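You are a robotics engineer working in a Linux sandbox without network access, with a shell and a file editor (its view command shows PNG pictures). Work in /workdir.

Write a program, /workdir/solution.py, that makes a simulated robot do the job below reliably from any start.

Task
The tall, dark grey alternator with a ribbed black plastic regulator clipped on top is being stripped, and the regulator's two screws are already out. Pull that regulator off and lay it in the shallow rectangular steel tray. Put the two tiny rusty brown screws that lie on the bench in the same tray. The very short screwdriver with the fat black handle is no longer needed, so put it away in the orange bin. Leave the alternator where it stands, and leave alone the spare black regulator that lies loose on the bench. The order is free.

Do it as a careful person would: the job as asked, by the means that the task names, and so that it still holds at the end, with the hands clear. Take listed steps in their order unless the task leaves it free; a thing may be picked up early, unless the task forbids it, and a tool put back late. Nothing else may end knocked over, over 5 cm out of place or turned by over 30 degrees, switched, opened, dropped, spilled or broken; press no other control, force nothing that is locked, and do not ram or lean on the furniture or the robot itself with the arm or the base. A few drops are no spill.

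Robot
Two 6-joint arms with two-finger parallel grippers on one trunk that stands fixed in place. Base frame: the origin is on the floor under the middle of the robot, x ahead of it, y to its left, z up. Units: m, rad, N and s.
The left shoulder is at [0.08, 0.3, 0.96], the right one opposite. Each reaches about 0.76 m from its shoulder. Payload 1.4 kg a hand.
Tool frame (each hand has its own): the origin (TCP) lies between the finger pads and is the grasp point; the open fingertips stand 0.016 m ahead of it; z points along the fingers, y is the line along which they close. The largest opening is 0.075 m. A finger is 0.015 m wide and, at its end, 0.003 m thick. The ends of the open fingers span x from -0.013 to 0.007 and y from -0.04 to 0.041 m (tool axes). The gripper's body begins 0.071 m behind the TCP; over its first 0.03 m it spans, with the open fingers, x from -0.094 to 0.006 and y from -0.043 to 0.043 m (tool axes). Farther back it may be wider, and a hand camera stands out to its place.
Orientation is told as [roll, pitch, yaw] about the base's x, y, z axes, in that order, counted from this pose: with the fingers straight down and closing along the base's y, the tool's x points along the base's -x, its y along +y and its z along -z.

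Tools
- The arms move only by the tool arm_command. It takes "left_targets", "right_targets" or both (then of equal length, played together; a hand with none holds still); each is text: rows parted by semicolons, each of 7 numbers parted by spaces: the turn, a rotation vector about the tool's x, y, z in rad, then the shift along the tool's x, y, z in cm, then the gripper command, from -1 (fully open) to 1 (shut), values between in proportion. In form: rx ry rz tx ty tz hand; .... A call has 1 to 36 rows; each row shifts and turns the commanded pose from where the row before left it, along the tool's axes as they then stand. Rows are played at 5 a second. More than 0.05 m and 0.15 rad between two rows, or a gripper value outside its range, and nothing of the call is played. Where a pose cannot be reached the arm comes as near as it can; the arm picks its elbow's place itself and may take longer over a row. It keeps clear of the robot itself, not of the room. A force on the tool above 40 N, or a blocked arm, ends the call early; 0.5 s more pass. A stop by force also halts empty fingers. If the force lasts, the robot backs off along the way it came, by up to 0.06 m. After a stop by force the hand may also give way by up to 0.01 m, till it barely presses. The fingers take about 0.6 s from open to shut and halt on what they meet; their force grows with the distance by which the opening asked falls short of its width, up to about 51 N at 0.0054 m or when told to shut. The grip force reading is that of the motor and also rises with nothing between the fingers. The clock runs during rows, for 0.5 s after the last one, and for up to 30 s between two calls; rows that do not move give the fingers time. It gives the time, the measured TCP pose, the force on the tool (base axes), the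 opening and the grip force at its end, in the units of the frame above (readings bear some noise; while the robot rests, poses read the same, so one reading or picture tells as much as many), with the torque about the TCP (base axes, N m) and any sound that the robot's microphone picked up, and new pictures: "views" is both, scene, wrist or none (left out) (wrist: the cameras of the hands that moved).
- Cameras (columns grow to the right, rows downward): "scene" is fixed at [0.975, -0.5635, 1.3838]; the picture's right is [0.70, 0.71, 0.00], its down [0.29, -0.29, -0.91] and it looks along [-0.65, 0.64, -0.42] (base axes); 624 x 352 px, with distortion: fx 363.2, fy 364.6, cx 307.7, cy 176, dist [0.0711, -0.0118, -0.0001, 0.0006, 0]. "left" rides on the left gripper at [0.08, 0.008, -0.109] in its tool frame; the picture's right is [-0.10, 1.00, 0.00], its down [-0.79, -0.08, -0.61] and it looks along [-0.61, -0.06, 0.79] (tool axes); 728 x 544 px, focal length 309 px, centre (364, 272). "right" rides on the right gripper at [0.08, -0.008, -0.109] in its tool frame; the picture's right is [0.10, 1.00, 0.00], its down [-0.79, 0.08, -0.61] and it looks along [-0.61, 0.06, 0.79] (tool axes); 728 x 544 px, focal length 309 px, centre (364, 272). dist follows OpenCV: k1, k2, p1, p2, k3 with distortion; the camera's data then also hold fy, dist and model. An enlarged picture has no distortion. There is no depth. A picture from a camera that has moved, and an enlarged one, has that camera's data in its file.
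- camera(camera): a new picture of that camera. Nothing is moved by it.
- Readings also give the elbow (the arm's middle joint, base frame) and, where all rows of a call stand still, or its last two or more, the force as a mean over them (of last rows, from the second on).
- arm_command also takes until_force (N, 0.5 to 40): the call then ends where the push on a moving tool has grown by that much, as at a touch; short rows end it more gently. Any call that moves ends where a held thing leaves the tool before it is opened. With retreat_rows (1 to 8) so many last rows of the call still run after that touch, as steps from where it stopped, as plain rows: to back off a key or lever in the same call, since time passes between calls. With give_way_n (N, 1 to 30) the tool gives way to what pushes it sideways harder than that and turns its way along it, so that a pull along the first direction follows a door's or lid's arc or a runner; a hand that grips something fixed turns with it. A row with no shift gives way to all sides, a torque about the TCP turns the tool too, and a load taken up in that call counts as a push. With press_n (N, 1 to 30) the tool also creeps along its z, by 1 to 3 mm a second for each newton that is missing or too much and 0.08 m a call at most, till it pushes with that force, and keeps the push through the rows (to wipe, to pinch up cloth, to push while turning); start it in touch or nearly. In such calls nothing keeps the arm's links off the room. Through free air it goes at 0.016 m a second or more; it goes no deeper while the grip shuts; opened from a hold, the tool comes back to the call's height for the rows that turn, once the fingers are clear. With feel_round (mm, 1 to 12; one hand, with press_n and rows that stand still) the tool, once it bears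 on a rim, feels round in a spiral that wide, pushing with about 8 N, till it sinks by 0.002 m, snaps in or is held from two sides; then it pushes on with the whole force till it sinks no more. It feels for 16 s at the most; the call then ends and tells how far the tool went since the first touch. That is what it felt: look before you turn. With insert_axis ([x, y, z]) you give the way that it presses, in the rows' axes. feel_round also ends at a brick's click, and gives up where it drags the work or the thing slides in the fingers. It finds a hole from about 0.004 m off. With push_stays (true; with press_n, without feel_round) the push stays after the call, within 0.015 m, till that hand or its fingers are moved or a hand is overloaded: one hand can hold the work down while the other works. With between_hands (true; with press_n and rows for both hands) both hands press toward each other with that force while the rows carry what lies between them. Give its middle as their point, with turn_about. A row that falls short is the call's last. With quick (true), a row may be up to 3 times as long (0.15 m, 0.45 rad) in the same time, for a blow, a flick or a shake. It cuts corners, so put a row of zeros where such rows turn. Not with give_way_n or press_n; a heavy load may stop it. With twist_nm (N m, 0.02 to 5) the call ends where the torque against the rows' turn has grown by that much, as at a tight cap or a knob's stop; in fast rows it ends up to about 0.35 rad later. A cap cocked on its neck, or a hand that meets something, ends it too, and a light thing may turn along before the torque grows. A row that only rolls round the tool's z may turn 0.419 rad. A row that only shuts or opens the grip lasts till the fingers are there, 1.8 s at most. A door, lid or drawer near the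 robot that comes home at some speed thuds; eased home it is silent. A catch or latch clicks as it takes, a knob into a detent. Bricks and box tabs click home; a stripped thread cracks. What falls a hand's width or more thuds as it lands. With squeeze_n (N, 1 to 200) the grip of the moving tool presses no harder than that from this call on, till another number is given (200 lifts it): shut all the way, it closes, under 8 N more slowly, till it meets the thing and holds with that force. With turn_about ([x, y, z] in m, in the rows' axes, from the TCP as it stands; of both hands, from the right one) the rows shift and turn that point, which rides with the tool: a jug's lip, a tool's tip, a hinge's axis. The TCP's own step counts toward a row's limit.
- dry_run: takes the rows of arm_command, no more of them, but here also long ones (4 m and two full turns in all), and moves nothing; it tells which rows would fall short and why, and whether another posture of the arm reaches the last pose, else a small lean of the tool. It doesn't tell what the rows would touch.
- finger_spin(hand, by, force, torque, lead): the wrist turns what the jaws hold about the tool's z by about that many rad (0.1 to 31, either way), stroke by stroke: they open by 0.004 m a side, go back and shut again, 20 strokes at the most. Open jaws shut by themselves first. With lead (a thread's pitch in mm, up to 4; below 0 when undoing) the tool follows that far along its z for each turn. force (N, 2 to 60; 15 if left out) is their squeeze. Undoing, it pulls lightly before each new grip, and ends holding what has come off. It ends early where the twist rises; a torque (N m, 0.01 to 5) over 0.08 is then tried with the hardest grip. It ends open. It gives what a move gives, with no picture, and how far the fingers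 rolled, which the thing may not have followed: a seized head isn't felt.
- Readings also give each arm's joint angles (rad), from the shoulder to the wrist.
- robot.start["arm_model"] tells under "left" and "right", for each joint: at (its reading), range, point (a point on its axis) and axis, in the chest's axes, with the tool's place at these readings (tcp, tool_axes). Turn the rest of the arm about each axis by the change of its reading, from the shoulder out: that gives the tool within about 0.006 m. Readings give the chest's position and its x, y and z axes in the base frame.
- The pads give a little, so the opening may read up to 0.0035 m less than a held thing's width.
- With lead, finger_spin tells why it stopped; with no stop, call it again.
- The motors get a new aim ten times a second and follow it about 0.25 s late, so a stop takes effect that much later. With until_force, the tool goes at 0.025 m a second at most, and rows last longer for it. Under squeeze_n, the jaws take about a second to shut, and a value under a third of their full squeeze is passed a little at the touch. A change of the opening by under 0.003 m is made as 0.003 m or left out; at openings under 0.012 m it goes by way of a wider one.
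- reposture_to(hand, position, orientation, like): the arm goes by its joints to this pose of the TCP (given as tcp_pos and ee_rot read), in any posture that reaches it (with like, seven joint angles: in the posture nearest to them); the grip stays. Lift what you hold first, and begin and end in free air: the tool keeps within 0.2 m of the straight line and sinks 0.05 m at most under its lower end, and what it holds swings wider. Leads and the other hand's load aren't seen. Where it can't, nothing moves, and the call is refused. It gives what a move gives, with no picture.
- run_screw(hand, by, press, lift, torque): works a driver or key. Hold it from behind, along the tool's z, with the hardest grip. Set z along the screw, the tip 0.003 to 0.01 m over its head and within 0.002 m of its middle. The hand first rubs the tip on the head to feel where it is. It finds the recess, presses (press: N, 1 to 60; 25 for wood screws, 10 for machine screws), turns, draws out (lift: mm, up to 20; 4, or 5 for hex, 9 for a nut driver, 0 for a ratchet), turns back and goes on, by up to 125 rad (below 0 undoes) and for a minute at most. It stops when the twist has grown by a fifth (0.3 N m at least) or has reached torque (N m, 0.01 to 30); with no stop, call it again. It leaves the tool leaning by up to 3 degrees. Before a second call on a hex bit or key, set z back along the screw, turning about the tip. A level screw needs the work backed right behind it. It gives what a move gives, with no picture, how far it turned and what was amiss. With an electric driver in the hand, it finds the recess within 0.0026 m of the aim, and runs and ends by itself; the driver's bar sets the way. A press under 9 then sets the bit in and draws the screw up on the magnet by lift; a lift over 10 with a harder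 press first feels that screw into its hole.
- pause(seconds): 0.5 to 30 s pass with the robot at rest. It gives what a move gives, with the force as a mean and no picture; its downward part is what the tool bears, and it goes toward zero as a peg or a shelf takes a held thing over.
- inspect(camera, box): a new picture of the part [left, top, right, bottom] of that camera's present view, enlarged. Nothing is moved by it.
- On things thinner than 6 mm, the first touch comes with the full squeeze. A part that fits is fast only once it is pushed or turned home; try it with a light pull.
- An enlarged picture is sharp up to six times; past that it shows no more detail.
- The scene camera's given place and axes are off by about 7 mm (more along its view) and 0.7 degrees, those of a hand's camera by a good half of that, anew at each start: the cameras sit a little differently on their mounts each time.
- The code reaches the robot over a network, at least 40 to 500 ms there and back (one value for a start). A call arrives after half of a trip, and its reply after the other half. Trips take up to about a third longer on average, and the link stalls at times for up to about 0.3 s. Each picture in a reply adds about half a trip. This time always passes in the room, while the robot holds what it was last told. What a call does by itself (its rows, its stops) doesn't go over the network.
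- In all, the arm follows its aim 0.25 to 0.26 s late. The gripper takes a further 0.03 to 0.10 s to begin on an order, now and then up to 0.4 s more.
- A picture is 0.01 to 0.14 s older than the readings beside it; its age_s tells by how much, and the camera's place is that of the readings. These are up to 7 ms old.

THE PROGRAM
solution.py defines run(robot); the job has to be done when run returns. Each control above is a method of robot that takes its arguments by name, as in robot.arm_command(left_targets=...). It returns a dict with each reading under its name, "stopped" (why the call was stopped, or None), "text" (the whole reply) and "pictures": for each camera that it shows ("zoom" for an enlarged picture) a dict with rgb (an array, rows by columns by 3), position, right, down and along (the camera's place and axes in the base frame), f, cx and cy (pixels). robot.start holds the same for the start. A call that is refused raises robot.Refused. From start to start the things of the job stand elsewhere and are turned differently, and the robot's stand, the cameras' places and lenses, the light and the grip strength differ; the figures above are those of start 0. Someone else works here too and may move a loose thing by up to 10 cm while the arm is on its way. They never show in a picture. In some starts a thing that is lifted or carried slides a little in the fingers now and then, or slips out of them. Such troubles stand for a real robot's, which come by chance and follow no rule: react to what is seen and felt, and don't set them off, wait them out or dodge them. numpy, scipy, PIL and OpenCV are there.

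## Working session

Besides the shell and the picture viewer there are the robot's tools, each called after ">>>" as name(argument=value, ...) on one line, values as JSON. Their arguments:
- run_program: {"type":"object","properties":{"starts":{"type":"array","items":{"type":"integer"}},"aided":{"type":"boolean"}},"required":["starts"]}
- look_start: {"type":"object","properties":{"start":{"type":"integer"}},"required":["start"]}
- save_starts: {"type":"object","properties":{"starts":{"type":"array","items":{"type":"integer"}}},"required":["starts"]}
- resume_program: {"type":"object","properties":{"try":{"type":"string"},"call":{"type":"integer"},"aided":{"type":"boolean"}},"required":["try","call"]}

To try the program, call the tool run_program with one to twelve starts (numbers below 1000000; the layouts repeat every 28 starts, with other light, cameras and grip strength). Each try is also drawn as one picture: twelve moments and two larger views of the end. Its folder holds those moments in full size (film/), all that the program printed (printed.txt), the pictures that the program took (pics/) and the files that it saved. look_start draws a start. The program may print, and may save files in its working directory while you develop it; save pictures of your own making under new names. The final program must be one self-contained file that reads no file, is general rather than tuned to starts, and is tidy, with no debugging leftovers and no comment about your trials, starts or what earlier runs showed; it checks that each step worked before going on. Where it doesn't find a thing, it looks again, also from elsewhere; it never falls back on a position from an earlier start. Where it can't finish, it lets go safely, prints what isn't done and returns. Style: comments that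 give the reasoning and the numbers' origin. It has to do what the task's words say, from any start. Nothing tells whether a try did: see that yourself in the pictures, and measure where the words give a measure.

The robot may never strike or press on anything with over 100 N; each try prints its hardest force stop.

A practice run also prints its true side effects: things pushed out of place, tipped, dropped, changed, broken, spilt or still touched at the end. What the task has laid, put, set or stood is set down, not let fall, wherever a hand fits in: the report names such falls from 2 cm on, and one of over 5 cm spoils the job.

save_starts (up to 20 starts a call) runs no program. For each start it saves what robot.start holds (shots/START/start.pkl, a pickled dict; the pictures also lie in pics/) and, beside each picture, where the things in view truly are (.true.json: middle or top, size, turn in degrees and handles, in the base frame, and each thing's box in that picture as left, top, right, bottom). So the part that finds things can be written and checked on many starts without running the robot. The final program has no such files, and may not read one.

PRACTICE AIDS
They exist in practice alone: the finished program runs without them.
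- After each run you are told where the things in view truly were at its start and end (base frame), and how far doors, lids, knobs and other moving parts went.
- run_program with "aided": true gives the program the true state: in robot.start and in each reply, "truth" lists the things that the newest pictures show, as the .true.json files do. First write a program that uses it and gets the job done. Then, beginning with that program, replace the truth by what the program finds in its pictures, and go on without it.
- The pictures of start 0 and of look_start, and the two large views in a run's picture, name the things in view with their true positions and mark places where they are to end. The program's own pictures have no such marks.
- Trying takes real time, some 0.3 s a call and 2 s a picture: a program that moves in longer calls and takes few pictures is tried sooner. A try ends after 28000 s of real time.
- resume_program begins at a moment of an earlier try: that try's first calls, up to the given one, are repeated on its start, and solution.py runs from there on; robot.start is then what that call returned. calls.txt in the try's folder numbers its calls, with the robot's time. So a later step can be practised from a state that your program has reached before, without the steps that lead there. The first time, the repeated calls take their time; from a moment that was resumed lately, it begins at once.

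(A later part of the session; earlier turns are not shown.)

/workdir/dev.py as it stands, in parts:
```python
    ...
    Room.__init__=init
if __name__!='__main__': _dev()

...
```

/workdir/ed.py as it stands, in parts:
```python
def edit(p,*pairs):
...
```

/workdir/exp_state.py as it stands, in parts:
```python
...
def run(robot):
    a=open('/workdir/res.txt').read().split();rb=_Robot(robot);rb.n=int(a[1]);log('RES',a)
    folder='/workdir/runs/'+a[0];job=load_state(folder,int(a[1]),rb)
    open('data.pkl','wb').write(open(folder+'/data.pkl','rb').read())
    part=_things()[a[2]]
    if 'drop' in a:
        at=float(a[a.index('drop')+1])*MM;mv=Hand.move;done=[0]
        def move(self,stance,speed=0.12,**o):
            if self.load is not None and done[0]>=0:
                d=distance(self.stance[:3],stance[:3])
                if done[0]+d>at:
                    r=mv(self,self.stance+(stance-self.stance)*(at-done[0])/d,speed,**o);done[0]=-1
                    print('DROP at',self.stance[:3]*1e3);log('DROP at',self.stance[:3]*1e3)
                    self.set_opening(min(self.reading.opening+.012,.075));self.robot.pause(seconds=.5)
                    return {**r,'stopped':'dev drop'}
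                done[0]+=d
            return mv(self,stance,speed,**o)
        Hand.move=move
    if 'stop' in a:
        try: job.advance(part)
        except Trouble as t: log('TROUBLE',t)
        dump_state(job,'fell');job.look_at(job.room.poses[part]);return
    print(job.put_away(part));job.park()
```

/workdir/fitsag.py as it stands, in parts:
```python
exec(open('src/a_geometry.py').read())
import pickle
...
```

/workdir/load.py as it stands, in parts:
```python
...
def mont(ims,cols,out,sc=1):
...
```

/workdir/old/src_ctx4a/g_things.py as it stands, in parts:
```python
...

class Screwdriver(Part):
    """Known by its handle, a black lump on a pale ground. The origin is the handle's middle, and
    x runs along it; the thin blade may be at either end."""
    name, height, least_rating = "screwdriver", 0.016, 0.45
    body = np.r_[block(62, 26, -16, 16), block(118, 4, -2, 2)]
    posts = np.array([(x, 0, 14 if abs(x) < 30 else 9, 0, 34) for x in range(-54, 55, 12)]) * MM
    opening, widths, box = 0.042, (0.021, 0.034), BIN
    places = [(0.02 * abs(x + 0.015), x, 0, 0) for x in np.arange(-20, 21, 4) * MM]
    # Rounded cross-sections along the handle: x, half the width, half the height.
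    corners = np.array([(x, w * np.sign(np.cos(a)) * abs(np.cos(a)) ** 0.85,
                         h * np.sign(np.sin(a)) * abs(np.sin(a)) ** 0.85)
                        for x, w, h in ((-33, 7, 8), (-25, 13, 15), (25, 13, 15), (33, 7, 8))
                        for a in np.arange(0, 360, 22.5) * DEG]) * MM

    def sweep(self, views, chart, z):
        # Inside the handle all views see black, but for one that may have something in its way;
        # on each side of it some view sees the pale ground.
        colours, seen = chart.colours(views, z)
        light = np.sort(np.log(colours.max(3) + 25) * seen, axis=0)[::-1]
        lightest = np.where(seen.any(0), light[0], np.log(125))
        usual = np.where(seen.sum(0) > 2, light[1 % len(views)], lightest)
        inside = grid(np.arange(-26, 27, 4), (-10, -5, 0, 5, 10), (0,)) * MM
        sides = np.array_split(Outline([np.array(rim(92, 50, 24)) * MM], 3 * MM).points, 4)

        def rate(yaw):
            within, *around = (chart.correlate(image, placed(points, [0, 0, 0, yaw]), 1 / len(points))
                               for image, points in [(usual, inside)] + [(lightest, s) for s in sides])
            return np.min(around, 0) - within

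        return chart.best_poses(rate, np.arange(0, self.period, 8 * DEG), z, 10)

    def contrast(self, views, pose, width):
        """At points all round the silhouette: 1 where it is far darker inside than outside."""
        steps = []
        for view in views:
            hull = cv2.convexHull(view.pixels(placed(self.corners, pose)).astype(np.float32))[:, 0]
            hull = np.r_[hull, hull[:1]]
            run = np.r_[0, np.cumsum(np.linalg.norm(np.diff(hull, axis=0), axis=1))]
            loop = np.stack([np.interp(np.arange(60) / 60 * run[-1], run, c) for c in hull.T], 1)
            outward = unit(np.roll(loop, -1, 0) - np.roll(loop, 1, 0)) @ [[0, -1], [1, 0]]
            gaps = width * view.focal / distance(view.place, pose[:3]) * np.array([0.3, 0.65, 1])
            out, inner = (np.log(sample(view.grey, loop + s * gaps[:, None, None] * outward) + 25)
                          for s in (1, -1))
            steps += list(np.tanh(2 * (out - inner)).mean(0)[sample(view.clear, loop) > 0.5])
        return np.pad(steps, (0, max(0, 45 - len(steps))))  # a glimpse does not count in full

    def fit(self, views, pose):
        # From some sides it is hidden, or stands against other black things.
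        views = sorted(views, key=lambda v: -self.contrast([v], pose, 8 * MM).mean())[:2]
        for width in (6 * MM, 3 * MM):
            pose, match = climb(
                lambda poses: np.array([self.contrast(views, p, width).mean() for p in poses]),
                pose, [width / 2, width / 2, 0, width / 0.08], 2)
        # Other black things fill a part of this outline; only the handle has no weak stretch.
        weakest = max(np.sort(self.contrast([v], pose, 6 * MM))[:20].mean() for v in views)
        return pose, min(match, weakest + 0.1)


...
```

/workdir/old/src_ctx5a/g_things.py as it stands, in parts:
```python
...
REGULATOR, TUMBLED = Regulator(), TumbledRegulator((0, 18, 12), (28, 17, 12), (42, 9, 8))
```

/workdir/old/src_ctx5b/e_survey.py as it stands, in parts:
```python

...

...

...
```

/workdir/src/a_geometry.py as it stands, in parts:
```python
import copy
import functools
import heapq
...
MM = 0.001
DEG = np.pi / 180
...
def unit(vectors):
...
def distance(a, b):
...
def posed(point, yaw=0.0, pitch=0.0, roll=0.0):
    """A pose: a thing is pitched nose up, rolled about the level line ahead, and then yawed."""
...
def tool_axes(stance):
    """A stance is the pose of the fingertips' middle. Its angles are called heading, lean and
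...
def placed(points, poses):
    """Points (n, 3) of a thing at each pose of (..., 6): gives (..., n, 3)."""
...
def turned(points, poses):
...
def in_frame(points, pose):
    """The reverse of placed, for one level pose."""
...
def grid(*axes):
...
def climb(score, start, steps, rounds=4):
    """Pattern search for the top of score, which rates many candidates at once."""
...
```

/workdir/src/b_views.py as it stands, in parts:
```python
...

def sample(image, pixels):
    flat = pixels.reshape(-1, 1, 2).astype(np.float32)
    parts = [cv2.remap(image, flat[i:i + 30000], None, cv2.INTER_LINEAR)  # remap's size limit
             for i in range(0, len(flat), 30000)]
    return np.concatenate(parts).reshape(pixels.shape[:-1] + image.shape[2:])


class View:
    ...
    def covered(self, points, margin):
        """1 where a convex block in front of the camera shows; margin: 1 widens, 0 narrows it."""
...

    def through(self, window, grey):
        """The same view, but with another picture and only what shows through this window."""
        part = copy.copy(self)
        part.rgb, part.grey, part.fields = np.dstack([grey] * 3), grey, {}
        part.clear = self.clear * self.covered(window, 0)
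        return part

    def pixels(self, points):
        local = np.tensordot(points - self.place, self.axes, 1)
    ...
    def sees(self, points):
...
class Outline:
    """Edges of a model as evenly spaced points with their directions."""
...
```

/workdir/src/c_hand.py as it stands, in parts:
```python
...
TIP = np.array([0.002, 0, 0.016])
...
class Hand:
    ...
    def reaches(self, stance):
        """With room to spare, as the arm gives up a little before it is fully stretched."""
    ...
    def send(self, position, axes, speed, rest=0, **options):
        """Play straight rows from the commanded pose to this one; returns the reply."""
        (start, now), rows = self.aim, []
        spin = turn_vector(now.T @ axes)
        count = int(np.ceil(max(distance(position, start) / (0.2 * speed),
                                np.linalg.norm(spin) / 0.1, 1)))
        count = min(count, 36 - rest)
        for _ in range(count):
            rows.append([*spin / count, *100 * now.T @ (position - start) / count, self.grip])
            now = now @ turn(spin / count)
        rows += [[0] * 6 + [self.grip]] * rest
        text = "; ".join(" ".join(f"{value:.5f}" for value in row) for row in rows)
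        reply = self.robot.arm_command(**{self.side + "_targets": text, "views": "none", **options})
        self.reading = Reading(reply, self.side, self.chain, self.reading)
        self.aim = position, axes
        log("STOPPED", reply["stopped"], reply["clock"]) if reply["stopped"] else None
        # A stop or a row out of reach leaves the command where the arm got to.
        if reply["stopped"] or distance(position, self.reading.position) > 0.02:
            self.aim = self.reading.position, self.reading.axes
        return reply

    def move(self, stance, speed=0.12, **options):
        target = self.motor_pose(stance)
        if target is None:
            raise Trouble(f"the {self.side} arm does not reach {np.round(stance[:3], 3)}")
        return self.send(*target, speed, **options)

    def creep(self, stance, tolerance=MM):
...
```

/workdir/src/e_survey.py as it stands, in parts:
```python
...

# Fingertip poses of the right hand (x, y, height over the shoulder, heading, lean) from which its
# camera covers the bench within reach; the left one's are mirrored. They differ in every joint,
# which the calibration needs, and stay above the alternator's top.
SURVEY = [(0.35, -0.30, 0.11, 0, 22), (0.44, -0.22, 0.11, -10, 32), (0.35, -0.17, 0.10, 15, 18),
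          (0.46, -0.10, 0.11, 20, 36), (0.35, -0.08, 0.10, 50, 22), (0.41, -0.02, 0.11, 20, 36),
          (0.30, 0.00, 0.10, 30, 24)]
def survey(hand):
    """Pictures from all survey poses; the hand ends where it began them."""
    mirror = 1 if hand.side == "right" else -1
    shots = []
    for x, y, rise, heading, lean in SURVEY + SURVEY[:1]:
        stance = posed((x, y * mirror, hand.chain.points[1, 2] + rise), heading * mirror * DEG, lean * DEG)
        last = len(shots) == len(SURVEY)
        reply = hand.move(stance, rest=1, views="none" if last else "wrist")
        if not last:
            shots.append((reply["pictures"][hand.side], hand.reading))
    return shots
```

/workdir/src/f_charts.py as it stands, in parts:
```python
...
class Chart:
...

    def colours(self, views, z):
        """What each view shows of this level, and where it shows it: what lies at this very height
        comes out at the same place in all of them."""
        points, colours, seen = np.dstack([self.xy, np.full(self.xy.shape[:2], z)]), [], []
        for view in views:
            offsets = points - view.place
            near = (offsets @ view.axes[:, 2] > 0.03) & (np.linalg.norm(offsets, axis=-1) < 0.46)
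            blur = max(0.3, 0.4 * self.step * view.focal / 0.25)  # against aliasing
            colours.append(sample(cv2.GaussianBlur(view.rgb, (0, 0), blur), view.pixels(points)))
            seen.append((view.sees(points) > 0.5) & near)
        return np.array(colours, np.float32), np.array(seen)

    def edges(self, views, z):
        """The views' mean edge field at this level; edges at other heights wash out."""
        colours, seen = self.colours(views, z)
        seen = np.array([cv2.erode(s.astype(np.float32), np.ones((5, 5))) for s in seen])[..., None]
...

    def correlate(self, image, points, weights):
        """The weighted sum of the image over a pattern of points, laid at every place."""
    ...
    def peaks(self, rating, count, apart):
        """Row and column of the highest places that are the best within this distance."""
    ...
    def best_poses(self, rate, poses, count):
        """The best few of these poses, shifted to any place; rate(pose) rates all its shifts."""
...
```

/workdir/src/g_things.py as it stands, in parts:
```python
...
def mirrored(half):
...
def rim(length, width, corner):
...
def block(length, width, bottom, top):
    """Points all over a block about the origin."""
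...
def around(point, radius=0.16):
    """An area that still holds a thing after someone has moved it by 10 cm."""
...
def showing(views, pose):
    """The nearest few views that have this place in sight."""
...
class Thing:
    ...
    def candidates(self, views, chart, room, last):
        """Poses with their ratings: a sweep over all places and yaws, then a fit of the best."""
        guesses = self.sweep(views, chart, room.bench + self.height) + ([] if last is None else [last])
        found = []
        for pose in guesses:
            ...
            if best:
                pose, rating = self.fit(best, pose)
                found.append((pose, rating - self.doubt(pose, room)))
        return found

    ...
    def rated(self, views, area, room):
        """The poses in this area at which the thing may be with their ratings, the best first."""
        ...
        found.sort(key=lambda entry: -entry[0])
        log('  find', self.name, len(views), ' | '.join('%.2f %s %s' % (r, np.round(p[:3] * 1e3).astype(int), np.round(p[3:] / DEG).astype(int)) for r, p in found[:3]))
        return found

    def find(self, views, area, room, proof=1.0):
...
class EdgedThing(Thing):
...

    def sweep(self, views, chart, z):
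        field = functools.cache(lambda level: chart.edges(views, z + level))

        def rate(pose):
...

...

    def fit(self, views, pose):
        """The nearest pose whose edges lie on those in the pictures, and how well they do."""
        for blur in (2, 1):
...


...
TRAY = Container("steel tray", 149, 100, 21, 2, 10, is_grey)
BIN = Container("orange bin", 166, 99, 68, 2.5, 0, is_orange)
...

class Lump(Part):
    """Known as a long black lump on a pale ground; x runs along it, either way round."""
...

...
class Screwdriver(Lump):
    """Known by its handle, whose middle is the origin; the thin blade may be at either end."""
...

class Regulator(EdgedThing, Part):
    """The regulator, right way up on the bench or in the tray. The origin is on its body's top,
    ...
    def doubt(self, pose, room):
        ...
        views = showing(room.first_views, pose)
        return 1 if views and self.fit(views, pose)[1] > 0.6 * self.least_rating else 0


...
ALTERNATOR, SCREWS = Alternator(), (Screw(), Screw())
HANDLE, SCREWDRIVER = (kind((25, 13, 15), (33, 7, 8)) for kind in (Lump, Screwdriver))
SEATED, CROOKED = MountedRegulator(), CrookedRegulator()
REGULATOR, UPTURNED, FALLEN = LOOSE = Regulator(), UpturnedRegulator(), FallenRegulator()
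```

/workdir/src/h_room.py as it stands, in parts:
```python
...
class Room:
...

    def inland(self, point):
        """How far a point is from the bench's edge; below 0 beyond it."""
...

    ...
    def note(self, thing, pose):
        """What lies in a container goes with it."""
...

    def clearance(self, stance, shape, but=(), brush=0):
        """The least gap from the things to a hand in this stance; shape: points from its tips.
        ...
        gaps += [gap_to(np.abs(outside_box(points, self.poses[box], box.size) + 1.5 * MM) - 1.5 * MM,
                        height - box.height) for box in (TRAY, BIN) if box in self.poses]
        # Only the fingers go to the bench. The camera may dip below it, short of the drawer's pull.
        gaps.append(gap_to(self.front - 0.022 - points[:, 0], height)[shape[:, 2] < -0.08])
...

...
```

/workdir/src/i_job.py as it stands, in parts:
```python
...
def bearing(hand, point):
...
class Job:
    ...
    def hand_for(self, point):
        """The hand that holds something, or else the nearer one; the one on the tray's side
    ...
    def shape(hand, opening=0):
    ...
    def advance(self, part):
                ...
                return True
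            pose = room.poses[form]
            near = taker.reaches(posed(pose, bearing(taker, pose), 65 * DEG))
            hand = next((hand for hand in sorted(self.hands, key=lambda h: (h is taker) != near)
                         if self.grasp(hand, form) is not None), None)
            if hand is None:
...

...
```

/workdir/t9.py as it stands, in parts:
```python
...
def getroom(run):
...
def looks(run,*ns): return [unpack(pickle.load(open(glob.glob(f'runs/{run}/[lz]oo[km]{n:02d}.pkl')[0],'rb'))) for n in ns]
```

```bash
cd /workdir && cp -r src old/src_ctx7a && cat ed.py && cat > /tmp/e.py <<'EOF'
import sys;sys.path.insert(0,'/workdir')
from ed import edit
edit('src/c_hand.py','''        self.aim = position, axes
        log("STOPPED", reply["stopped"], reply["clock"]) if reply["stopped"] else None
        # A stop or a row out of reach leaves the command where the arm got to.
        if reply["stopped"] or distance(position, self.reading.position) > 0.02:
            self.aim = self.reading.position, self.reading.axes
        return reply
''','''        log("STOPPED", reply["stopped"], reply["clock"]) if reply["stopped"] else None
        log("TEXT", [l for l in reply["text"].split("\\n") if "reach" in l or "commanded" in l]) if "reach" in reply["text"] or "commanded" in reply["text"] else None
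        # Rows go on from the commanded pose, so it is tracked as the reply tells it.
        if "on the row's line" in reply["text"]:
            along = unit(position - start)
            position = start + (self.reading.position - start) @ along * along
        elif reply["stopped"] or "out of reach" in reply["text"]:
            position, axes = self.reading.position, self.reading.axes
        self.aim = position, axes
        return reply
''')
edit('src/e_survey.py','''        stance = posed((x, y * mirror, hand.chain.points[1, 2] + rise), heading * mirror * DEG, lean * DEG)
        last = len(shots) == len(SURVEY)
        reply = hand.move(stance, rest=1, views="none" if last else "wrist")
''','''        tips = np.array([x, y * mirror, hand.chain.points[1, 2] + rise])
        axes = tool_axes(posed(tips, heading * mirror * DEG, lean * DEG))
        last = len(shots) == len(SURVEY)
        reply = hand.send(tips - axes @ TIP, axes, 0.12, rest=1, views="none" if last else "wrist")
''','''# Fingertip poses of the right hand (x, y, height over the shoulder, heading, lean) from which its
# camera covers the bench within reach; the left one's are mirrored. They differ in every joint,
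# which the calibration needs, and stay above the alternator's top.''','''# Poses of the right hand as its motors read them (x, y, height over the shoulder, heading, lean)
# from which its camera covers the bench within reach; the left one's are mirrored. They differ in
# every joint, which the calibration needs, and stay above the alternator's top.''')
edit('src/i_job.py','''            pose = room.poses[form]
            near = taker.reaches(posed(pose, bearing(taker, pose), 65 * DEG))
            hand = next((hand for hand in sorted(self.hands, key=lambda h: (h is taker) != near)
''','''            near = self.hand_for(room.poses[form])
            hand = next((hand for hand in sorted(self.hands, key=lambda h: h is not near)
''')
EOF
python /tmp/e.py
for r in 016_start7 017_start12 020_start14; do echo $r; grep -n -e 'slipped' -e DROP -e 'find screwdriver' -e '   look' runs/$r/log.txt | grep -A9 -e slipped | cut -c1-120 | head -14; done; ls runs | grep 017; grep STATE runs/028_start2[34]/log.txt | grep picked
```

```text
def edit(p,*pairs):
    s=open(p).read()
    for a,b in zip(pairs[::2],pairs[1::2]):
        assert s.count(a)==1,(s.count(a),a)
        s=s.replace(a,b)
    open(p,'w').write(s)
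016_start7
269:TROUBLE the screwdriver slipped out of the fingers
273:   look39 right
276:   look40 right
279:   look41 right
282:  find screwdriver 3 0.16 [544 -86 895] -85 | 0.14 [648 -50 895] -5 | 0.12 [566 -59 895] 35
284:  find screwdriver 14 0.27 [626 336 895] -8 | 0.22 [531 492 895] -22 | 0.21 [ 557 -403  895] 76
287:   look42 left
290:   look43 left
293:   look44 left
294:  find screwdriver 3 0.26 [745 223 895] 22 | 0.15 [663 225 895] -67 | 0.14 [625 333 895] -2
017_start12
218:TROUBLE the screwdriver slipped out of the fingers
222:   look32 right
225:   look33 right
228:   look34 right
231:  find screwdriver 3 0.72 [ 468 -220  894] -4 | 0.45 [ 469 -221  894] 1 | 0.41 [ 466 -221  894] -2
238:   look35 right
241:  find screwdriver 1 0.16 [ 596 -382  894] 74 | 0.14 [ 477 -220  894] -3 | 0.09 [ 467 -189  894] -1
253:   look36 right
256:   look37 right
259:   look38 right
020_start14
205:TROUBLE the screwdriver slipped out of the fingers
209:   look28 right
212:   look29 right
215:   look30 right
218:  find screwdriver 3 0.46 [ 526 -101  894] [5 0 0] | 0.28 [ 533 -188  894] [0 0 0] | 0.22 [ 515 -188  894] [1 0 0]
222:   look31 right
225:  find screwdriver 1 0.20 [ 535 -104  894] [22  0  0] | 0.09 [523 -99 894] [-11   0   0] | -0.17 [504 -89 894] [87  
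228:   look32 right
231:   look33 right
234:   look34 right
017_start11
017_start12
017_start8
017_start9
runs/028_start23/log.txt:STATE 38 picked screw right
runs/028_start23/log.txt:STATE 92 picked screw right
runs/028_start23/log.txt:STATE 133 picked screwdriver left
runs/028_start23/log.txt:STATE 190 picked screwdriver right
runs/028_start23/log.txt:STATE 226 picked regulator right
runs/028_start24/log.txt:STATE 38 picked screw right
runs/028_start24/log.txt:STATE 85 picked screw right
runs/028_start24/log.txt:STATE 118 picked screwdriver left
runs/028_start24/log.txt:STATE 151 picked screwdriver right
runs/028_start24/log.txt:STATE 184 picked regulator right
```

```bash
cd /workdir && cat > /tmp/e.py <<'EOF'
import sys,re;sys.path.insert(0,'/workdir')
from ed import edit
s=open('src/g_things.py').read()
a=s.index('class Lump(Part):');b=s.index('class Regulator(EdgedThing, Part):')
new='''class Screwdriver(Part):
    """Known by its handle: a black rod with round ends on a paler ground. The origin is the
    handle's middle, and x runs along it; the thin blade may be at either end."""
    name, height, least_rating = "screwdriver", 0.016, 0.45
    radius, straight = 0.0145, 0.019  # the handle's, and half the length between its ends
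    body, blade = block(62, 26, -16, 16), block(118, 4, -2, 2)
    posts = np.array([(x, 0, 14 if abs(x) < 30 else 9, 0, 34) for x in range(-54, 55, 12)]) * MM
    grips = [(0.042, grid(np.arange(-12, 13, 6), (-5, 0, 5), (0,)) * MM)]
    widths, depth, most_tip, box = (0.021, 0.036), 0.011, 90 * DEG, BIN
    places = [(0.02 * abs(x + 0.015), x, 0, 0) for x in np.arange(-20, 21, 4) * MM]
    steps = posed((3 * MM, 3 * MM, 0), 4 * DEG)
    # Points all round its silhouette: the share of the way to an end, and the outward direction.
    loop = np.array([(end, end * np.cos(a), np.sin(a)) for end in (-1, 1)
                     for a in np.linspace(-90, 90, 15) * DEG]
                    + [(share, 0, side) for side in (-1, 1) for share in np.linspace(-0.9, 0.9, 15)])

    def sweep(self, views, chart, room):
        # Inside the handle all views see black; on each side of it some view sees the ground.
        light = chart.lightest(views, room, self.height)
        inside = grid(np.arange(-26, 27, 4), (-10, -5, 0, 5, 10), (0,)) * MM
        sides = np.array_split(Outline([np.array(rim(92, 50, 24)) * MM], 3 * MM).points, 4)

        def rate(pose):
            within, *beside = (chart.correlate(light, turned(points, pose), 1 / len(points))
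                               for points in (inside, *sides))
            return np.min(beside, 0) - within

        yaws = np.arange(0, np.pi, 8 * DEG)
        return chart.best_poses(rate, grid([0], [0], [room.bench + self.height], yaws, [0], [0]), 10)

    def contrast(self, view, poses, width, room):
        """For each pose and point of the loop: 1 where it is far darker inside than outside, and
        whether the view shows that point."""
        axis, ray = turned([(1, 0, 0)], poses), unit(poses[:, None, :3] - view.place)
        side = unit(np.cross(axis, ray))
        share, along, across = self.loop.T[..., None]
        outward = along * np.cross(ray, side) + across * side
        points = poses[:, None, :3] + self.straight * share * axis + self.radius * outward
        offsets = width * np.array([0.3, 0.65, 1]).reshape(3, 1, 1, 1) * outward
        out, inner = (sample(view.light, view.pixels(points + s * offsets)) for s in (1, -1))
        shown = (view.sees(points) > 0.5) & ~room.walled_off(view.place, points + offsets[1])
        return np.tanh(2 * (out - inner)).mean(0), shown

    def match(self, views, poses, width, room):
        ratings = []
        for view in views:
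            steps, shown = self.contrast(view, poses, width, room)
            # Other black things fill a part of the outline; only the handle has no weak stretch.
            weakest = np.sort(np.where(shown, steps, 1))[:, :15].mean(1)
            # A glimpse does not count in full.
            usual = (steps * shown).sum(1) / np.maximum(shown.sum(1), 40)
            ratings.append(np.minimum(usual, (usual + weakest) / 2))
        # From some sides it is hidden, or stands against other black things.
        return np.average(np.sort(ratings, 0)[::-1][:3], 0, (2, 2, 1)[:len(views)])

    def fit(self, views, pose, room):
        for width in (6 * MM, 3 * MM):
            pose, rating = climb(lambda poses: self.match(views, poses, width, room), pose,
                                 self.steps * width / (6 * MM), 2)
        return pose, rating


class FallenScrewdriver(Screwdriver):
    """After a fall it may lean on a rim or stand in a gap. It is then told from the clutter by
    being black where nothing was."""
    name, least_rating, chart_step = "fallen screwdriver", 0.5, 3 * MM
    steps = posed((3 * MM, 3 * MM, 3 * MM), 8 * DEG, 8 * DEG)

    def sweep(self, views, chart, room):
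        guesses = []
        for point in room.newly_black(views, chart)[:4]:
            ray = unit(point - min((view.place for view in views), key=lambda eye: distance(eye, point)))
            poses = np.array([posed(point + way * ray, yaw, pitch) for way, yaw, pitch in grid(
                np.arange(-24, 25, 8) * MM, np.arange(0, 180, 18) * DEG, np.arange(-72, 91, 18) * DEG)])
            ratings = self.match(showing(views, point) or views, poses, 8 * MM, room)
            guesses += list(poses[np.argsort(-ratings)[:2]])
        return guesses

    def doubt(self, pose, room):
        lowest = pose[2] - self.radius - self.straight * abs(np.sin(pose[4]))
        return 1 if lowest < room.bench - 0.006 else 0


'''
open('src/g_things.py','w').write(s[:a]+new+s[b:])
edit('src/g_things.py','''        guesses = self.sweep(views, chart, room.bench + self.height) + ([] if last is None else [last])
''','''        guesses = self.sweep(views, chart, room) + ([] if last is None else [last])
''','pose, rating = self.fit(best, pose)','pose, rating = self.fit(best, pose, room)',
'''    def sweep(self, views, chart, z):
        field = functools''','''    def sweep(self, views, chart, room):
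        z = room.bench + self.height
        field = functools''','''    def fit(self, views, pose):
        """The nearest''','''    def fit(self, views, pose, room):
        """The nearest''','self.fit(views, pose)[1] > 0.6','self.fit(views, pose, room)[1] > 0.6',
'''HANDLE, SCREWDRIVER = (kind((25, 13, 15), (33, 7, 8)) for kind in (Lump, Screwdriver))
''','''SCREWDRIVER, TUMBLED = Screwdriver(), FallenScrewdriver()
''')
edit('src/b_views.py','''    def through(self, window, grey):
        """The same view, but with another picture and only what shows through this window."""
        part = copy.copy(self)
        part.rgb, part.grey, part.fields = np.dstack([grey] * 3), grey, {}
        part.clear = self.clear * self.covered(window, 0)
        return part

''','''    @functools.cached_property
    def light(self):
        return lightness(self.rgb.astype(np.float32))

''','''def sample(image, pixels):''','''def lightness(colours):
    """On the logarithm. The bin's shaded inside is not pale, but it is orange, which counts too."""
    return np.log(np.maximum(colours.max(-1), 2 * colours[..., 0] - colours[..., 2]) + 25)


def sample(image, pixels):''')
edit('src/a_geometry.py','import copy\n','')
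edit('src/f_charts.py','''    def colours(self, views, z):''','''    def level(self, z):
        return np.dstack([self.xy, np.full(self.xy.shape[:2], z)])

    def colours(self, views, z):''','''points, colours, seen = np.dstack([self.xy, np.full(self.xy.shape[:2], z)]), [], []''','''points, colours, seen = self.level(z), [], []''',
'''    def edges(self, views, z):''','''    def lightest(self, views, room, height):
        """A place is empty if some view sees through it to something light. Of many views the
        second lightest is taken, as one may have something light in its way."""
        colours, seen = self.colours(views, room.bench + height)
        seen &= [~room.walled_off(view.place, self.level(room.bench + height)) for view in views]
        light = np.sort(lightness(colours) * seen, axis=0)[::-1]
        light = np.where(seen.sum(0) > 3, light[1 % len(views)], light[0])
        return np.where(seen.any(0), light, lightness(np.full(3, 100)))  # unseen: neither

    def edges(self, views, z):''')
edit('src/h_room.py','''    def clearance(self''','''    def walled_off(self, eye, points):
        """Which of these points a container's wall hides from this eye."""
        hidden = np.zeros(points.shape[:-1], bool)
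        for box in self.boxes():
            ends = in_frame(points, self.poses[box])
            sight = in_frame(eye, self.poses[box]) - ends
            for i, side in itertools.product((0, 1), (-1, 1)):
                share = (side * box.size[i] / 2 - ends[..., i]) / (sight[..., i] + 1e-9)
                at = ends + share[..., None] * sight
                hidden |= (0 < share) & (share < 1) & (at[..., 2] < MM) & (
                    np.abs(at[..., 1 - i]) < box.size[1 - i] / 2 + MM)
        return hidden

    def newly_black(self, views, chart):
        """Places that were empty in the first pictures and are black in these, plainest first."""
        heights = np.arange(0.014, 0.08, 0.012)
        change = np.array([cv2.GaussianBlur(
            chart.lightest(self.first_views, self, height) - chart.lightest(views, self, height),
            (0, 0), 0.008 / chart.step) for height in heights])
        return [np.r_[chart.xy[i, j], self.bench + heights[change[:, i, j].argmax()]]
                for i, j in chart.peaks(change.max(0), 8, 0.02)]

    def clearance(self''','''    def inland(self, point):''','''    def boxes(self):
        return [box for box in (TRAY, BIN) if box in self.poses]

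    def inland(self, point):''','''for box in (TRAY, BIN) if box in self.poses]
        # Only''','''for box in self.boxes()]
        # Only''')
EOF
python /tmp/e.py && cat > t32.py <<'EOF'
# screwdriver finder test
exec(open('t9.py').read())
def setup(run):
    r=getroom(run)
    global log
    log=lambda *a:None
    for t in (TRAY,BIN,SEATED):
        f=t.find(r.views,WHOLE_BENCH,r,.4)
        if f:r.note(t,f[0])
    return r
def show(t,vs,area,r):
    t0=time.time();f=t.rated(vs,area,r)
    out=[];
    for q,p in f:
        if all(distance(p[:3],o[1][:3])>.025 for o in out): out.append((q,p))
    print('   ',t.name[:4],len(vs),' | '.join('%.2f %s %s'%(q,np.round(p[:3]*1e3).astype(int),np.round(p[3:5]/DEG).astype(int)) for q,p in out[:3]),'%.1fs'%(time.time()-t0));return f
CASES=[('027_start21',[(28,29,30),(31,32,33)],(460,-200)),('028_start25',[(28,29,30)],(565,-180)),('020_start14',[(28,29,30),(32,33,34)],(520,-130)),
('016_start7',[(39,40,41)],(580,-190)),('017_start12',[(32,33,34),(36,37,38)],(470,-220)),('028_start24',[(1,2,3),(7,8,9)],(480,-100))]
if __name__=='__main__':
  for run,sets,xy in CASES:
    r=setup(run);print(run);show(SCREWDRIVER,r.views,WHOLE_BENCH,r)
    for ns in sets:
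        vs=looks(run,*ns)
        for b in (TRAY,BIN):
            for p in b.find(vs,around(r.poses[b],.2),r,1.6)[:1]: r.note(b,p)
        for t in (SCREWDRIVER,TUMBLED): show(t,vs,around(np.array(xy)*MM),r)
EOF
python t32.py
```

```text
027_start21
    scre 14 0.47 [531 239 896] [1 0] | 0.41 [422 434 896] [-20   0] | 0.39 [522 396 896] [-20   0] 2.2s
    scre 3 0.19 [ 470 -175  896] [24  0] | 0.11 [ 423 -146  896] [89  0] | 0.11 [ 456 -320  896] [1 0] 0.5s
    fall 3 0.31 [ 466 -187  937] [  2 -28] | 0.15 [459 -42 946] [ 54 -54] | 0.10 [518 -86 954] [ 52 -22] 0.9s
    scre 3 0.15 [ 421 -134  896] [-90   0] | 0.13 [ 473 -189  896] [-6  0] | 0.10 [549 -89 896] [-1  0] 0.5s
    fall 3 0.46 [ 454 -184  931] [-68 -76] | 0.21 [ 628 -371  933] [-8 18] 0.9s
028_start25
    scre 14 0.43 [534 437 889] [-20   0] | 0.43 [632 241 889] [0 0] | 0.29 [ 572 -185  889] [-2  0] 1.9s
    scre 3 0.26 [ 631 -136  889] [11  0] | 0.15 [ 523 -137  889] [89  0] | 0.14 [ 657 -137  889] [16  0] 0.5s
    fall 3 0.24 [591 -17 889] [ 20 -24] | 0.05 [ 609 -152  932] [  2 -56] 0.8s
020_start14
    scre 14 0.44 [467 427 894] [-20   0] | 0.41 [572 230 894] [0 0] | 0.36 [562 392 894] [-22   0] 2.4s
    scre 3 0.23 [ 523 -102  894] [2 0] | 0.15 [549  -7 894] [8 0] | 0.14 [633 -71 894] [-23   0] 0.5s
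    fall 3 0.20 [ 459 -124  964] [ 38 -54] 1.0s
    scre 3 0.23 [ 521 -101  894] [0 0] | 0.15 [ 531 -186  894] [4 0] | 0.13 [634 -43 894] [-44   0] 0.6s
    fall 3 0.52 [ 425 -269  929] [-62  34] | 0.34 [610 -42 912] [ 48 -34] | 0.23 [580 -55 935] [ 12 -36] 1.1s
016_start7
    scre 14 0.44 [525 487 895] [-21   0] | 0.42 [624 290 895] [1 0] | 0.28 [621 338 895] [6 0] 2.4s
    scre 3 0.23 [545 -95 895] [-88   0] | 0.15 [ 556 -320  895] [-28   0] | 0.08 [ 592 -130  895] [-2  0] 0.5s
    fall 3 0.21 [ 532 -113  915] [ 68 -32] | 0.19 [ 607 -131  953] [ 44 -26] 1.1s
017_start12
    scre 14 0.50 [527 237 894] [0 0] | 0.39 [521 394 894] [-15   0] | 0.39 [421 431 894] [-20   0] 2.4s
    scre 3 0.54 [ 467 -219  894] [-2  0] | 0.17 [ 486 -202  894] [-83   0] | 0.12 [ 417 -118  894] [-89   0] 0.7s
    fall 3 0.67 [ 464 -221  899] [-2  4] | 0.25 [ 560 -192  937] [  0 -36] | 0.18 [ 607 -307  923] [38 -8] 1.0s
    scre 3 0.47 [ 493 -121  894] [-74   0] | 0.18 [ 538 -172  894] [-5  0] | 0.17 [ 624 -212  894] [84  0] 0.4s
    fall 3 -0.55 [ 534 -255  891] [-34 -36] 0.8s
028_start24
    scre 14 0.45 [572 236 894] [0 0] | 0.39 [468 432 894] [-24   0] | 0.36 [566 395 894] [-23   0] 2.4s
    scre 3 0.17 [ 466 -141  894] [-90   0] | 0.16 [ 533 -181  894] [1 0] | 0.09 [530 -15 894] [-50   0] 0.6s
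    fall 3  0.8s
    scre 3 0.14 [ 467 -143  894] [-90   0] | 0.14 [546 -12 894] [7 0] | 0.12 [ 528 -183  894] [-1  0] 0.5s
    fall 3 0.14 [595 -69 929] [ 28 -36] 1.1s
```

```bash
cd /workdir && cat > t33.py <<'EOF'
exec(open('t32.py').read().split("if __name__")[0])
def crop(v,pose,r,t=SCREWDRIVER,w=3*MM):
    poses=pose[None];axis,ray=turned([(1,0,0)],poses),unit(poses[:,None,:3]-v.place);side=unit(np.cross(axis,ray))
    st,sh,P=t.contrast(v,poses,w,r,True)
    c=v.pixels(pose[:3]);k=distance(v.place,pose[:3])/v.focal/(.4*MM)
    M=np.array([[-k,0,160+k*c[0]],[0,-k,160+k*c[1]]])
    im=cv2.warpAffine((255*(v.rgb/255)**.7).astype(np.uint8)[...,::-1],M,(320,320),flags=cv2.INTER_CUBIC)
    for p,s,o in zip(v.pixels(P[0]),st[0],sh[0]):
        q=M@np.r_[p,1];cv2.circle(im,(int(q[0]),int(q[1])),1,(255,0,0) if not o else (0,int(255*max(s,0)),int(255*(1-max(s,0)))),-1)
    cv2.putText(im,'%.2f'%((st*sh).sum()/max(sh.sum(),1)),(3,15),0,.5,(0,255,255));return im
ims=[]
for run,ns,t,p in [('028_start24',(23,24,25),SCREWDRIVER,(572,236,894,0,0)),('028_start25',(28,29,30),SCREWDRIVER,(631,-136,889,11,0)),('020_start14',(28,29,30),SCREWDRIVER,(523,-102,894,2,0)),('027_start21',(28,29,30),TUMBLED,(454,-184,931,-68,-76))]:
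    r=setup(run);vs=looks(run,*ns) if run!='028_start24' else looks(run,19,20,21)
    p=posed(np.array(p[:3])*MM,p[3]*DEG,p[4]*DEG);p,q=t.fit(vs,p,r);print(q,p[:3]*1e3,p[3:]/DEG)
    ims+=[crop(v,p,r,t) for v in vs]
mont(ims,4,'v/a.png')
EOF
grep -B9 'find screwdriver 3' runs/028_start24/log.txt | grep look | head -3
python - <<'EOF'
import sys;sys.path.insert(0,'/workdir')
from ed import edit
edit('/workdir/src/g_things.py','def contrast(self, view, poses, width, room):','def contrast(self, view, poses, width, room, dbg=False):','        return np.tanh(2 * (out - inner)).mean(0), shown\n','        if dbg: return np.tanh(2 * (out - inner)).mean(0), shown, points\n        return np.tanh(2 * (out - inner)).mean(0), shown\n')
EOF
python t33.py
```

```text
   look24 left
   look25 left
   look26 left
0.03008839637041092 [560.  258.5 894. ] [-4.  0.  0.]
0.24906350585767342 [ 628.8 -137.5  889. ] [12.  0.  0.]
0.22928702682199323 [ 522.2 -102.   894. ] [2. 0. 0.]
0.5225273578086791 [ 455.5 -184.   929.5] [ -94. -100.    0.]
```

View /workdir/v/a.png

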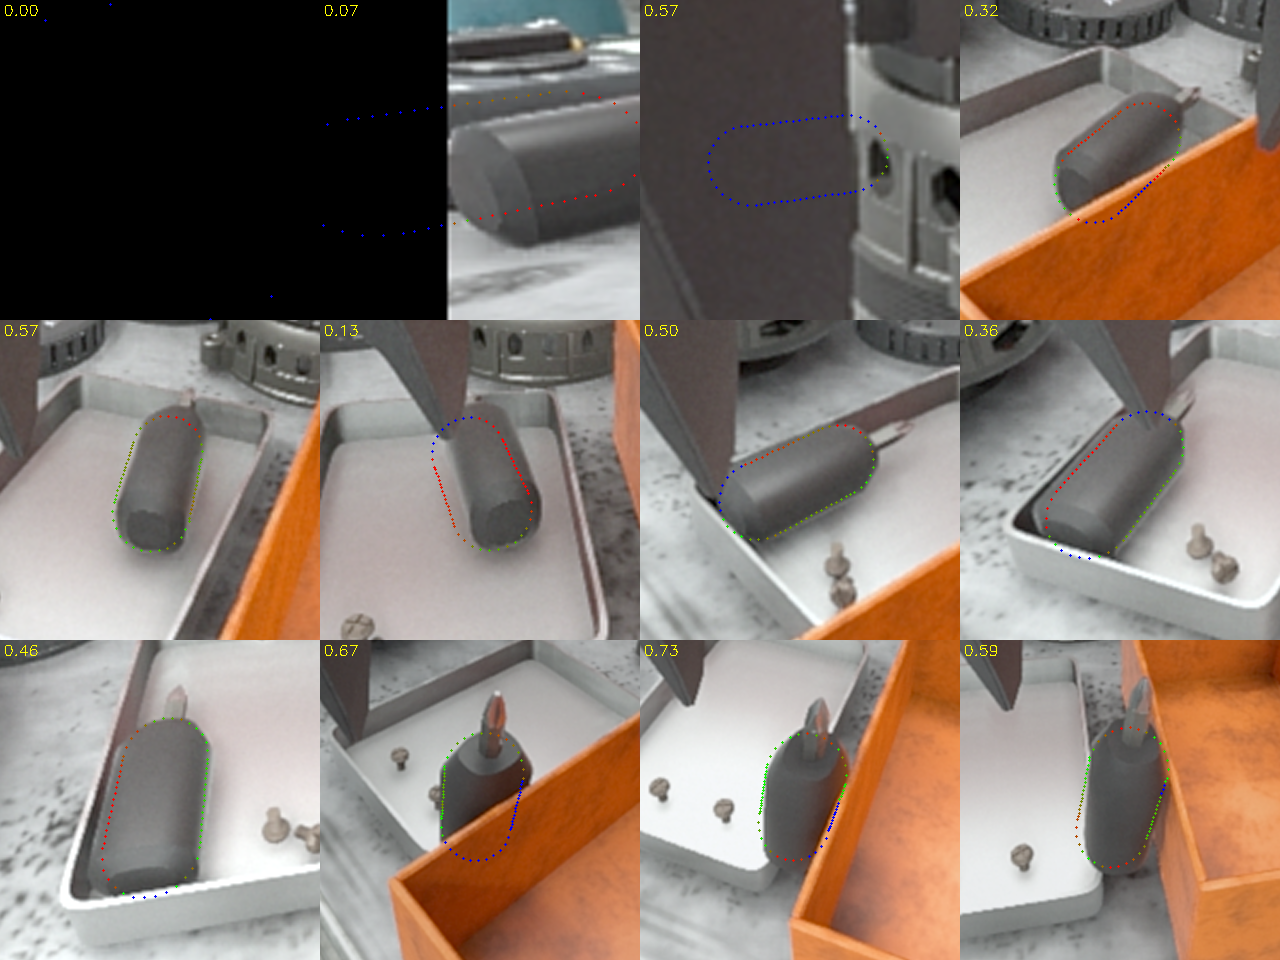

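```bash
cd /workdir && cat > /tmp/e.py <<'EOF'
import sys,re;sys.path.insert(0,'/workdir')
from ed import edit
edit('src/b_views.py','''    return np.log(np.maximum(colours.max(-1), 2 * colours[..., 0] - colours[..., 2]) + 25)
''','''    red, green, blue = np.moveaxis(colours, -1, 0)
    return np.log(colours.mean(-1) + 1.5 * np.clip(red - blue, 0, 3 * np.abs(green - blue)) + 25)
''')
edit('src/g_things.py','''    radius, straight = 0.0145, 0.019  # the handle's, and half the length between its ends
''','','''        points = poses[:, None, :3] + self.straight * share * axis + self.radius * outward
        offsets = width * np.array([0.3, 0.65, 1]).reshape(3, 1, 1, 1) * outward
''','''        # The handle is 64 mm long, with edges rounded by 8 mm, and 30 mm thick give or take 3.
        radial = outward - (outward * axis).sum(-1, keepdims=True) * axis
        radial /= np.linalg.norm(radial, axis=-1, keepdims=True) + 0.1
        points = poses[:, None, :3] + (24 * share * axis + 7.7 * radial + 8 * outward) * MM
        offsets = (1.5 * MM + width * np.array([0, 0.5, 1]).reshape(3, 1, 1, 1)) * outward
''','''        for width in (6 * MM, 3 * MM):
            pose, rating = climb(lambda poses: self.match(views, poses, width, room), pose,
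                                 self.steps * width / (6 * MM), 2)''','''        for width in (6 * MM, 3 * MM):
            pose, rating = climb(lambda poses: self.match(views, poses, width, room), pose,
                                 self.steps * width / (6 * MM), 2)''','''        guesses = []
        for point in room.newly_black''','''        guesses = super().sweep(views, chart, room)[:4]
        for point in room.newly_black''','''        lowest = pose[2] - self.radius - self.straight * abs(np.sin(pose[4]))
        return 1 if lowest < room.bench - 0.006 else 0
''','''        if placed(self.body, pose)[:, 2].min() < room.bench - 0.012:
            return 1
        views = showing(room.first_views, pose)
        return max(0, self.fit(views, pose, room)[1] - 0.2) if views else 0
''')
EOF
python /tmp/e.py; sed -i 's/looks(run,19,20,21)/looks(run,24,25,26)/; s/SCREWDRIVER,(631/TUMBLED,(631/; s/SCREWDRIVER,(523/TUMBLED,(523/' t33.py; python t33.py; python t32.py
```

```text
0.5756607689460118 [575. 236. 894.] [0. 0. 0.]
0.5324993181442903 [ 627.2 -139.   893.5] [11.  0.  0.]
0.4496119703177414 [523.8 -97.5 892.5] [-6.  8.  0.]
0.6100653554214397 [ 454.8 -184.   926.5] [ -68. -100.    0.]
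027_start21
    scre 14 0.57 [529 239 896] [0 0] | 0.32 [533 405 896] [-42   0] | 0.18 [682 -89 896] [-36   0] 2.4s
    scre 3 0.26 [ 476 -175  896] [12  0] | 0.17 [ 420 -143  896] [-88   0] | 0.09 [ 452 -318  896] [-2  0] 0.6s
    fall 3 0.62 [ 456 -185  929] [ 72 -80] | 0.26 [476 -33 928] [-50 -36] | 0.14 [ 422 -144  891] [-90  -8] 3.1s
    scre 3 0.22 [ 421 -126  896] [-87   0] | 0.21 [ 473 -183  896] [-3  0] | 0.14 [ 420 -162  896] [84  0] 0.5s
    fall 3 0.58 [ 454 -186  926] [-46  82] | 0.23 [ 420 -132  900] [-90   2] | 0.21 [ 628 -372  931] [-2 30] 2.7s
028_start25
    scre 14 0.55 [632 241 889] [-1  0] | 0.36 [ 571 -183  889] [0 0] | 0.27 [636 408 889] [-40   0] 2.6s
    scre 3 0.46 [ 632 -136  889] [12  0] | 0.19 [ 576 -191  889] [0 0] | 0.15 [ 617 -159  889] [-77   0] 0.8s
    fall 3 0.31 [599 -20 898] [-16 -28] | 0.23 [ 607 -159  913] [-80 -46] | 0.10 [ 536 -230  896] [-84   4] 3.9s
020_start14
    scre 14 0.49 [574 230 894] [0 0] | 0.40 [724 -89 894] [-72   0] | 0.33 [611 166 894] [-49   0] 2.6s
    scre 3 0.46 [519 -99 894] [-1  0] | 0.28 [560 -10 894] [6 0] | 0.17 [630 -71 894] [-30   0] 0.6s
    fall 3 0.46 [ 518 -100  896] [-4  4] | 0.28 [536 -27 895] [ 24 -28] | 0.25 [ 463 -122  960] [ 38 -54] 3.0s
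    scre 3 0.47 [518 -99 894] [0 0] | 0.22 [ 547 -185  894] [1 0] | 0.12 [632 -43 894] [-58   0] 0.7s
    fall 3 0.55 [ 516 -101  900] [ 2 -2] | 0.50 [ 423 -269  927] [-62  34] | 0.16 [590 -44 920] [ 34 -34] 2.9s
016_start7
    scre 14 0.56 [624 289 895] [0 0] | 0.19 [627 334 895] [-10   0] | 0.15 [ 548 -395  895] [-74   0] 2.2s
    scre 3 0.22 [544 -96 895] [-87   0] | 0.09 [ 643 -283  895] [-88   0] | 0.08 [ 614 -130  895] [-1  0] 0.5s
    fall 3 0.46 [ 544 -210  888] [-48   8] | 0.23 [ 596 -136  962] [ 44 -26] | 0.20 [ 521 -111  921] [ 54 -36] 2.7s
017_start12
    scre 14 0.61 [528 237 894] [0 0] | 0.31 [530 401 894] [-44   0] | 0.13 [616 126 894] [-76   0] 1.9s
    scre 3 0.71 [ 467 -220  894] [-2  0] | 0.16 [527 -95 894] [-3  0] | 0.11 [ 551 -333  894] [76  0] 0.5s
    fall 3 0.78 [ 463 -220  899] [ 0 -2] | 0.13 [ 598 -308  928] [-52  40] | 0.12 [ 551 -183  943] [ 22 -32] 2.7s
    scre 3 0.53 [ 493 -120  894] [-74   0] | 0.42 [ 622 -187  894] [-87   0] | 0.27 [ 533 -172  894] [-10   0] 0.3s
    fall 3 0.22 [ 599 -177  908] [-72   8] | 0.20 [ 559 -237  895] [-36  28] | -0.55 [ 537 -256  888] [-36  36] 1.1s
028_start24
    scre 14 0.58 [570 236 894] [0 0] | 0.36 [ 541 -189  894] [0 0] | 0.23 [575 399 894] [-37   0] 1.7s
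    scre 3 0.30 [ 544 -183  894] [0 0] | 0.19 [ 463 -135  894] [-83   0] | 0.13 [519  -7 894] [-48   0] 0.5s
    fall 3 -0.59 [ 548 -186  882] [ 0 -4] | -0.81 [ 467 -138  890] [-72  18] | -0.89 [ 490 -208  887] [-88 -10] 1.5s
    scre 3 0.24 [553 -10 894] [9 0] | 0.19 [ 531 -184  894] [1 0] | 0.15 [ 465 -138  894] [-84   0] 0.5s
    fall 3 0.19 [ 541 -184  888] [ 0 -2] | 0.16 [594 -70 929] [ 28 -36] | -0.66 [540 -19 891] [ 26 -32] 2.5s
```

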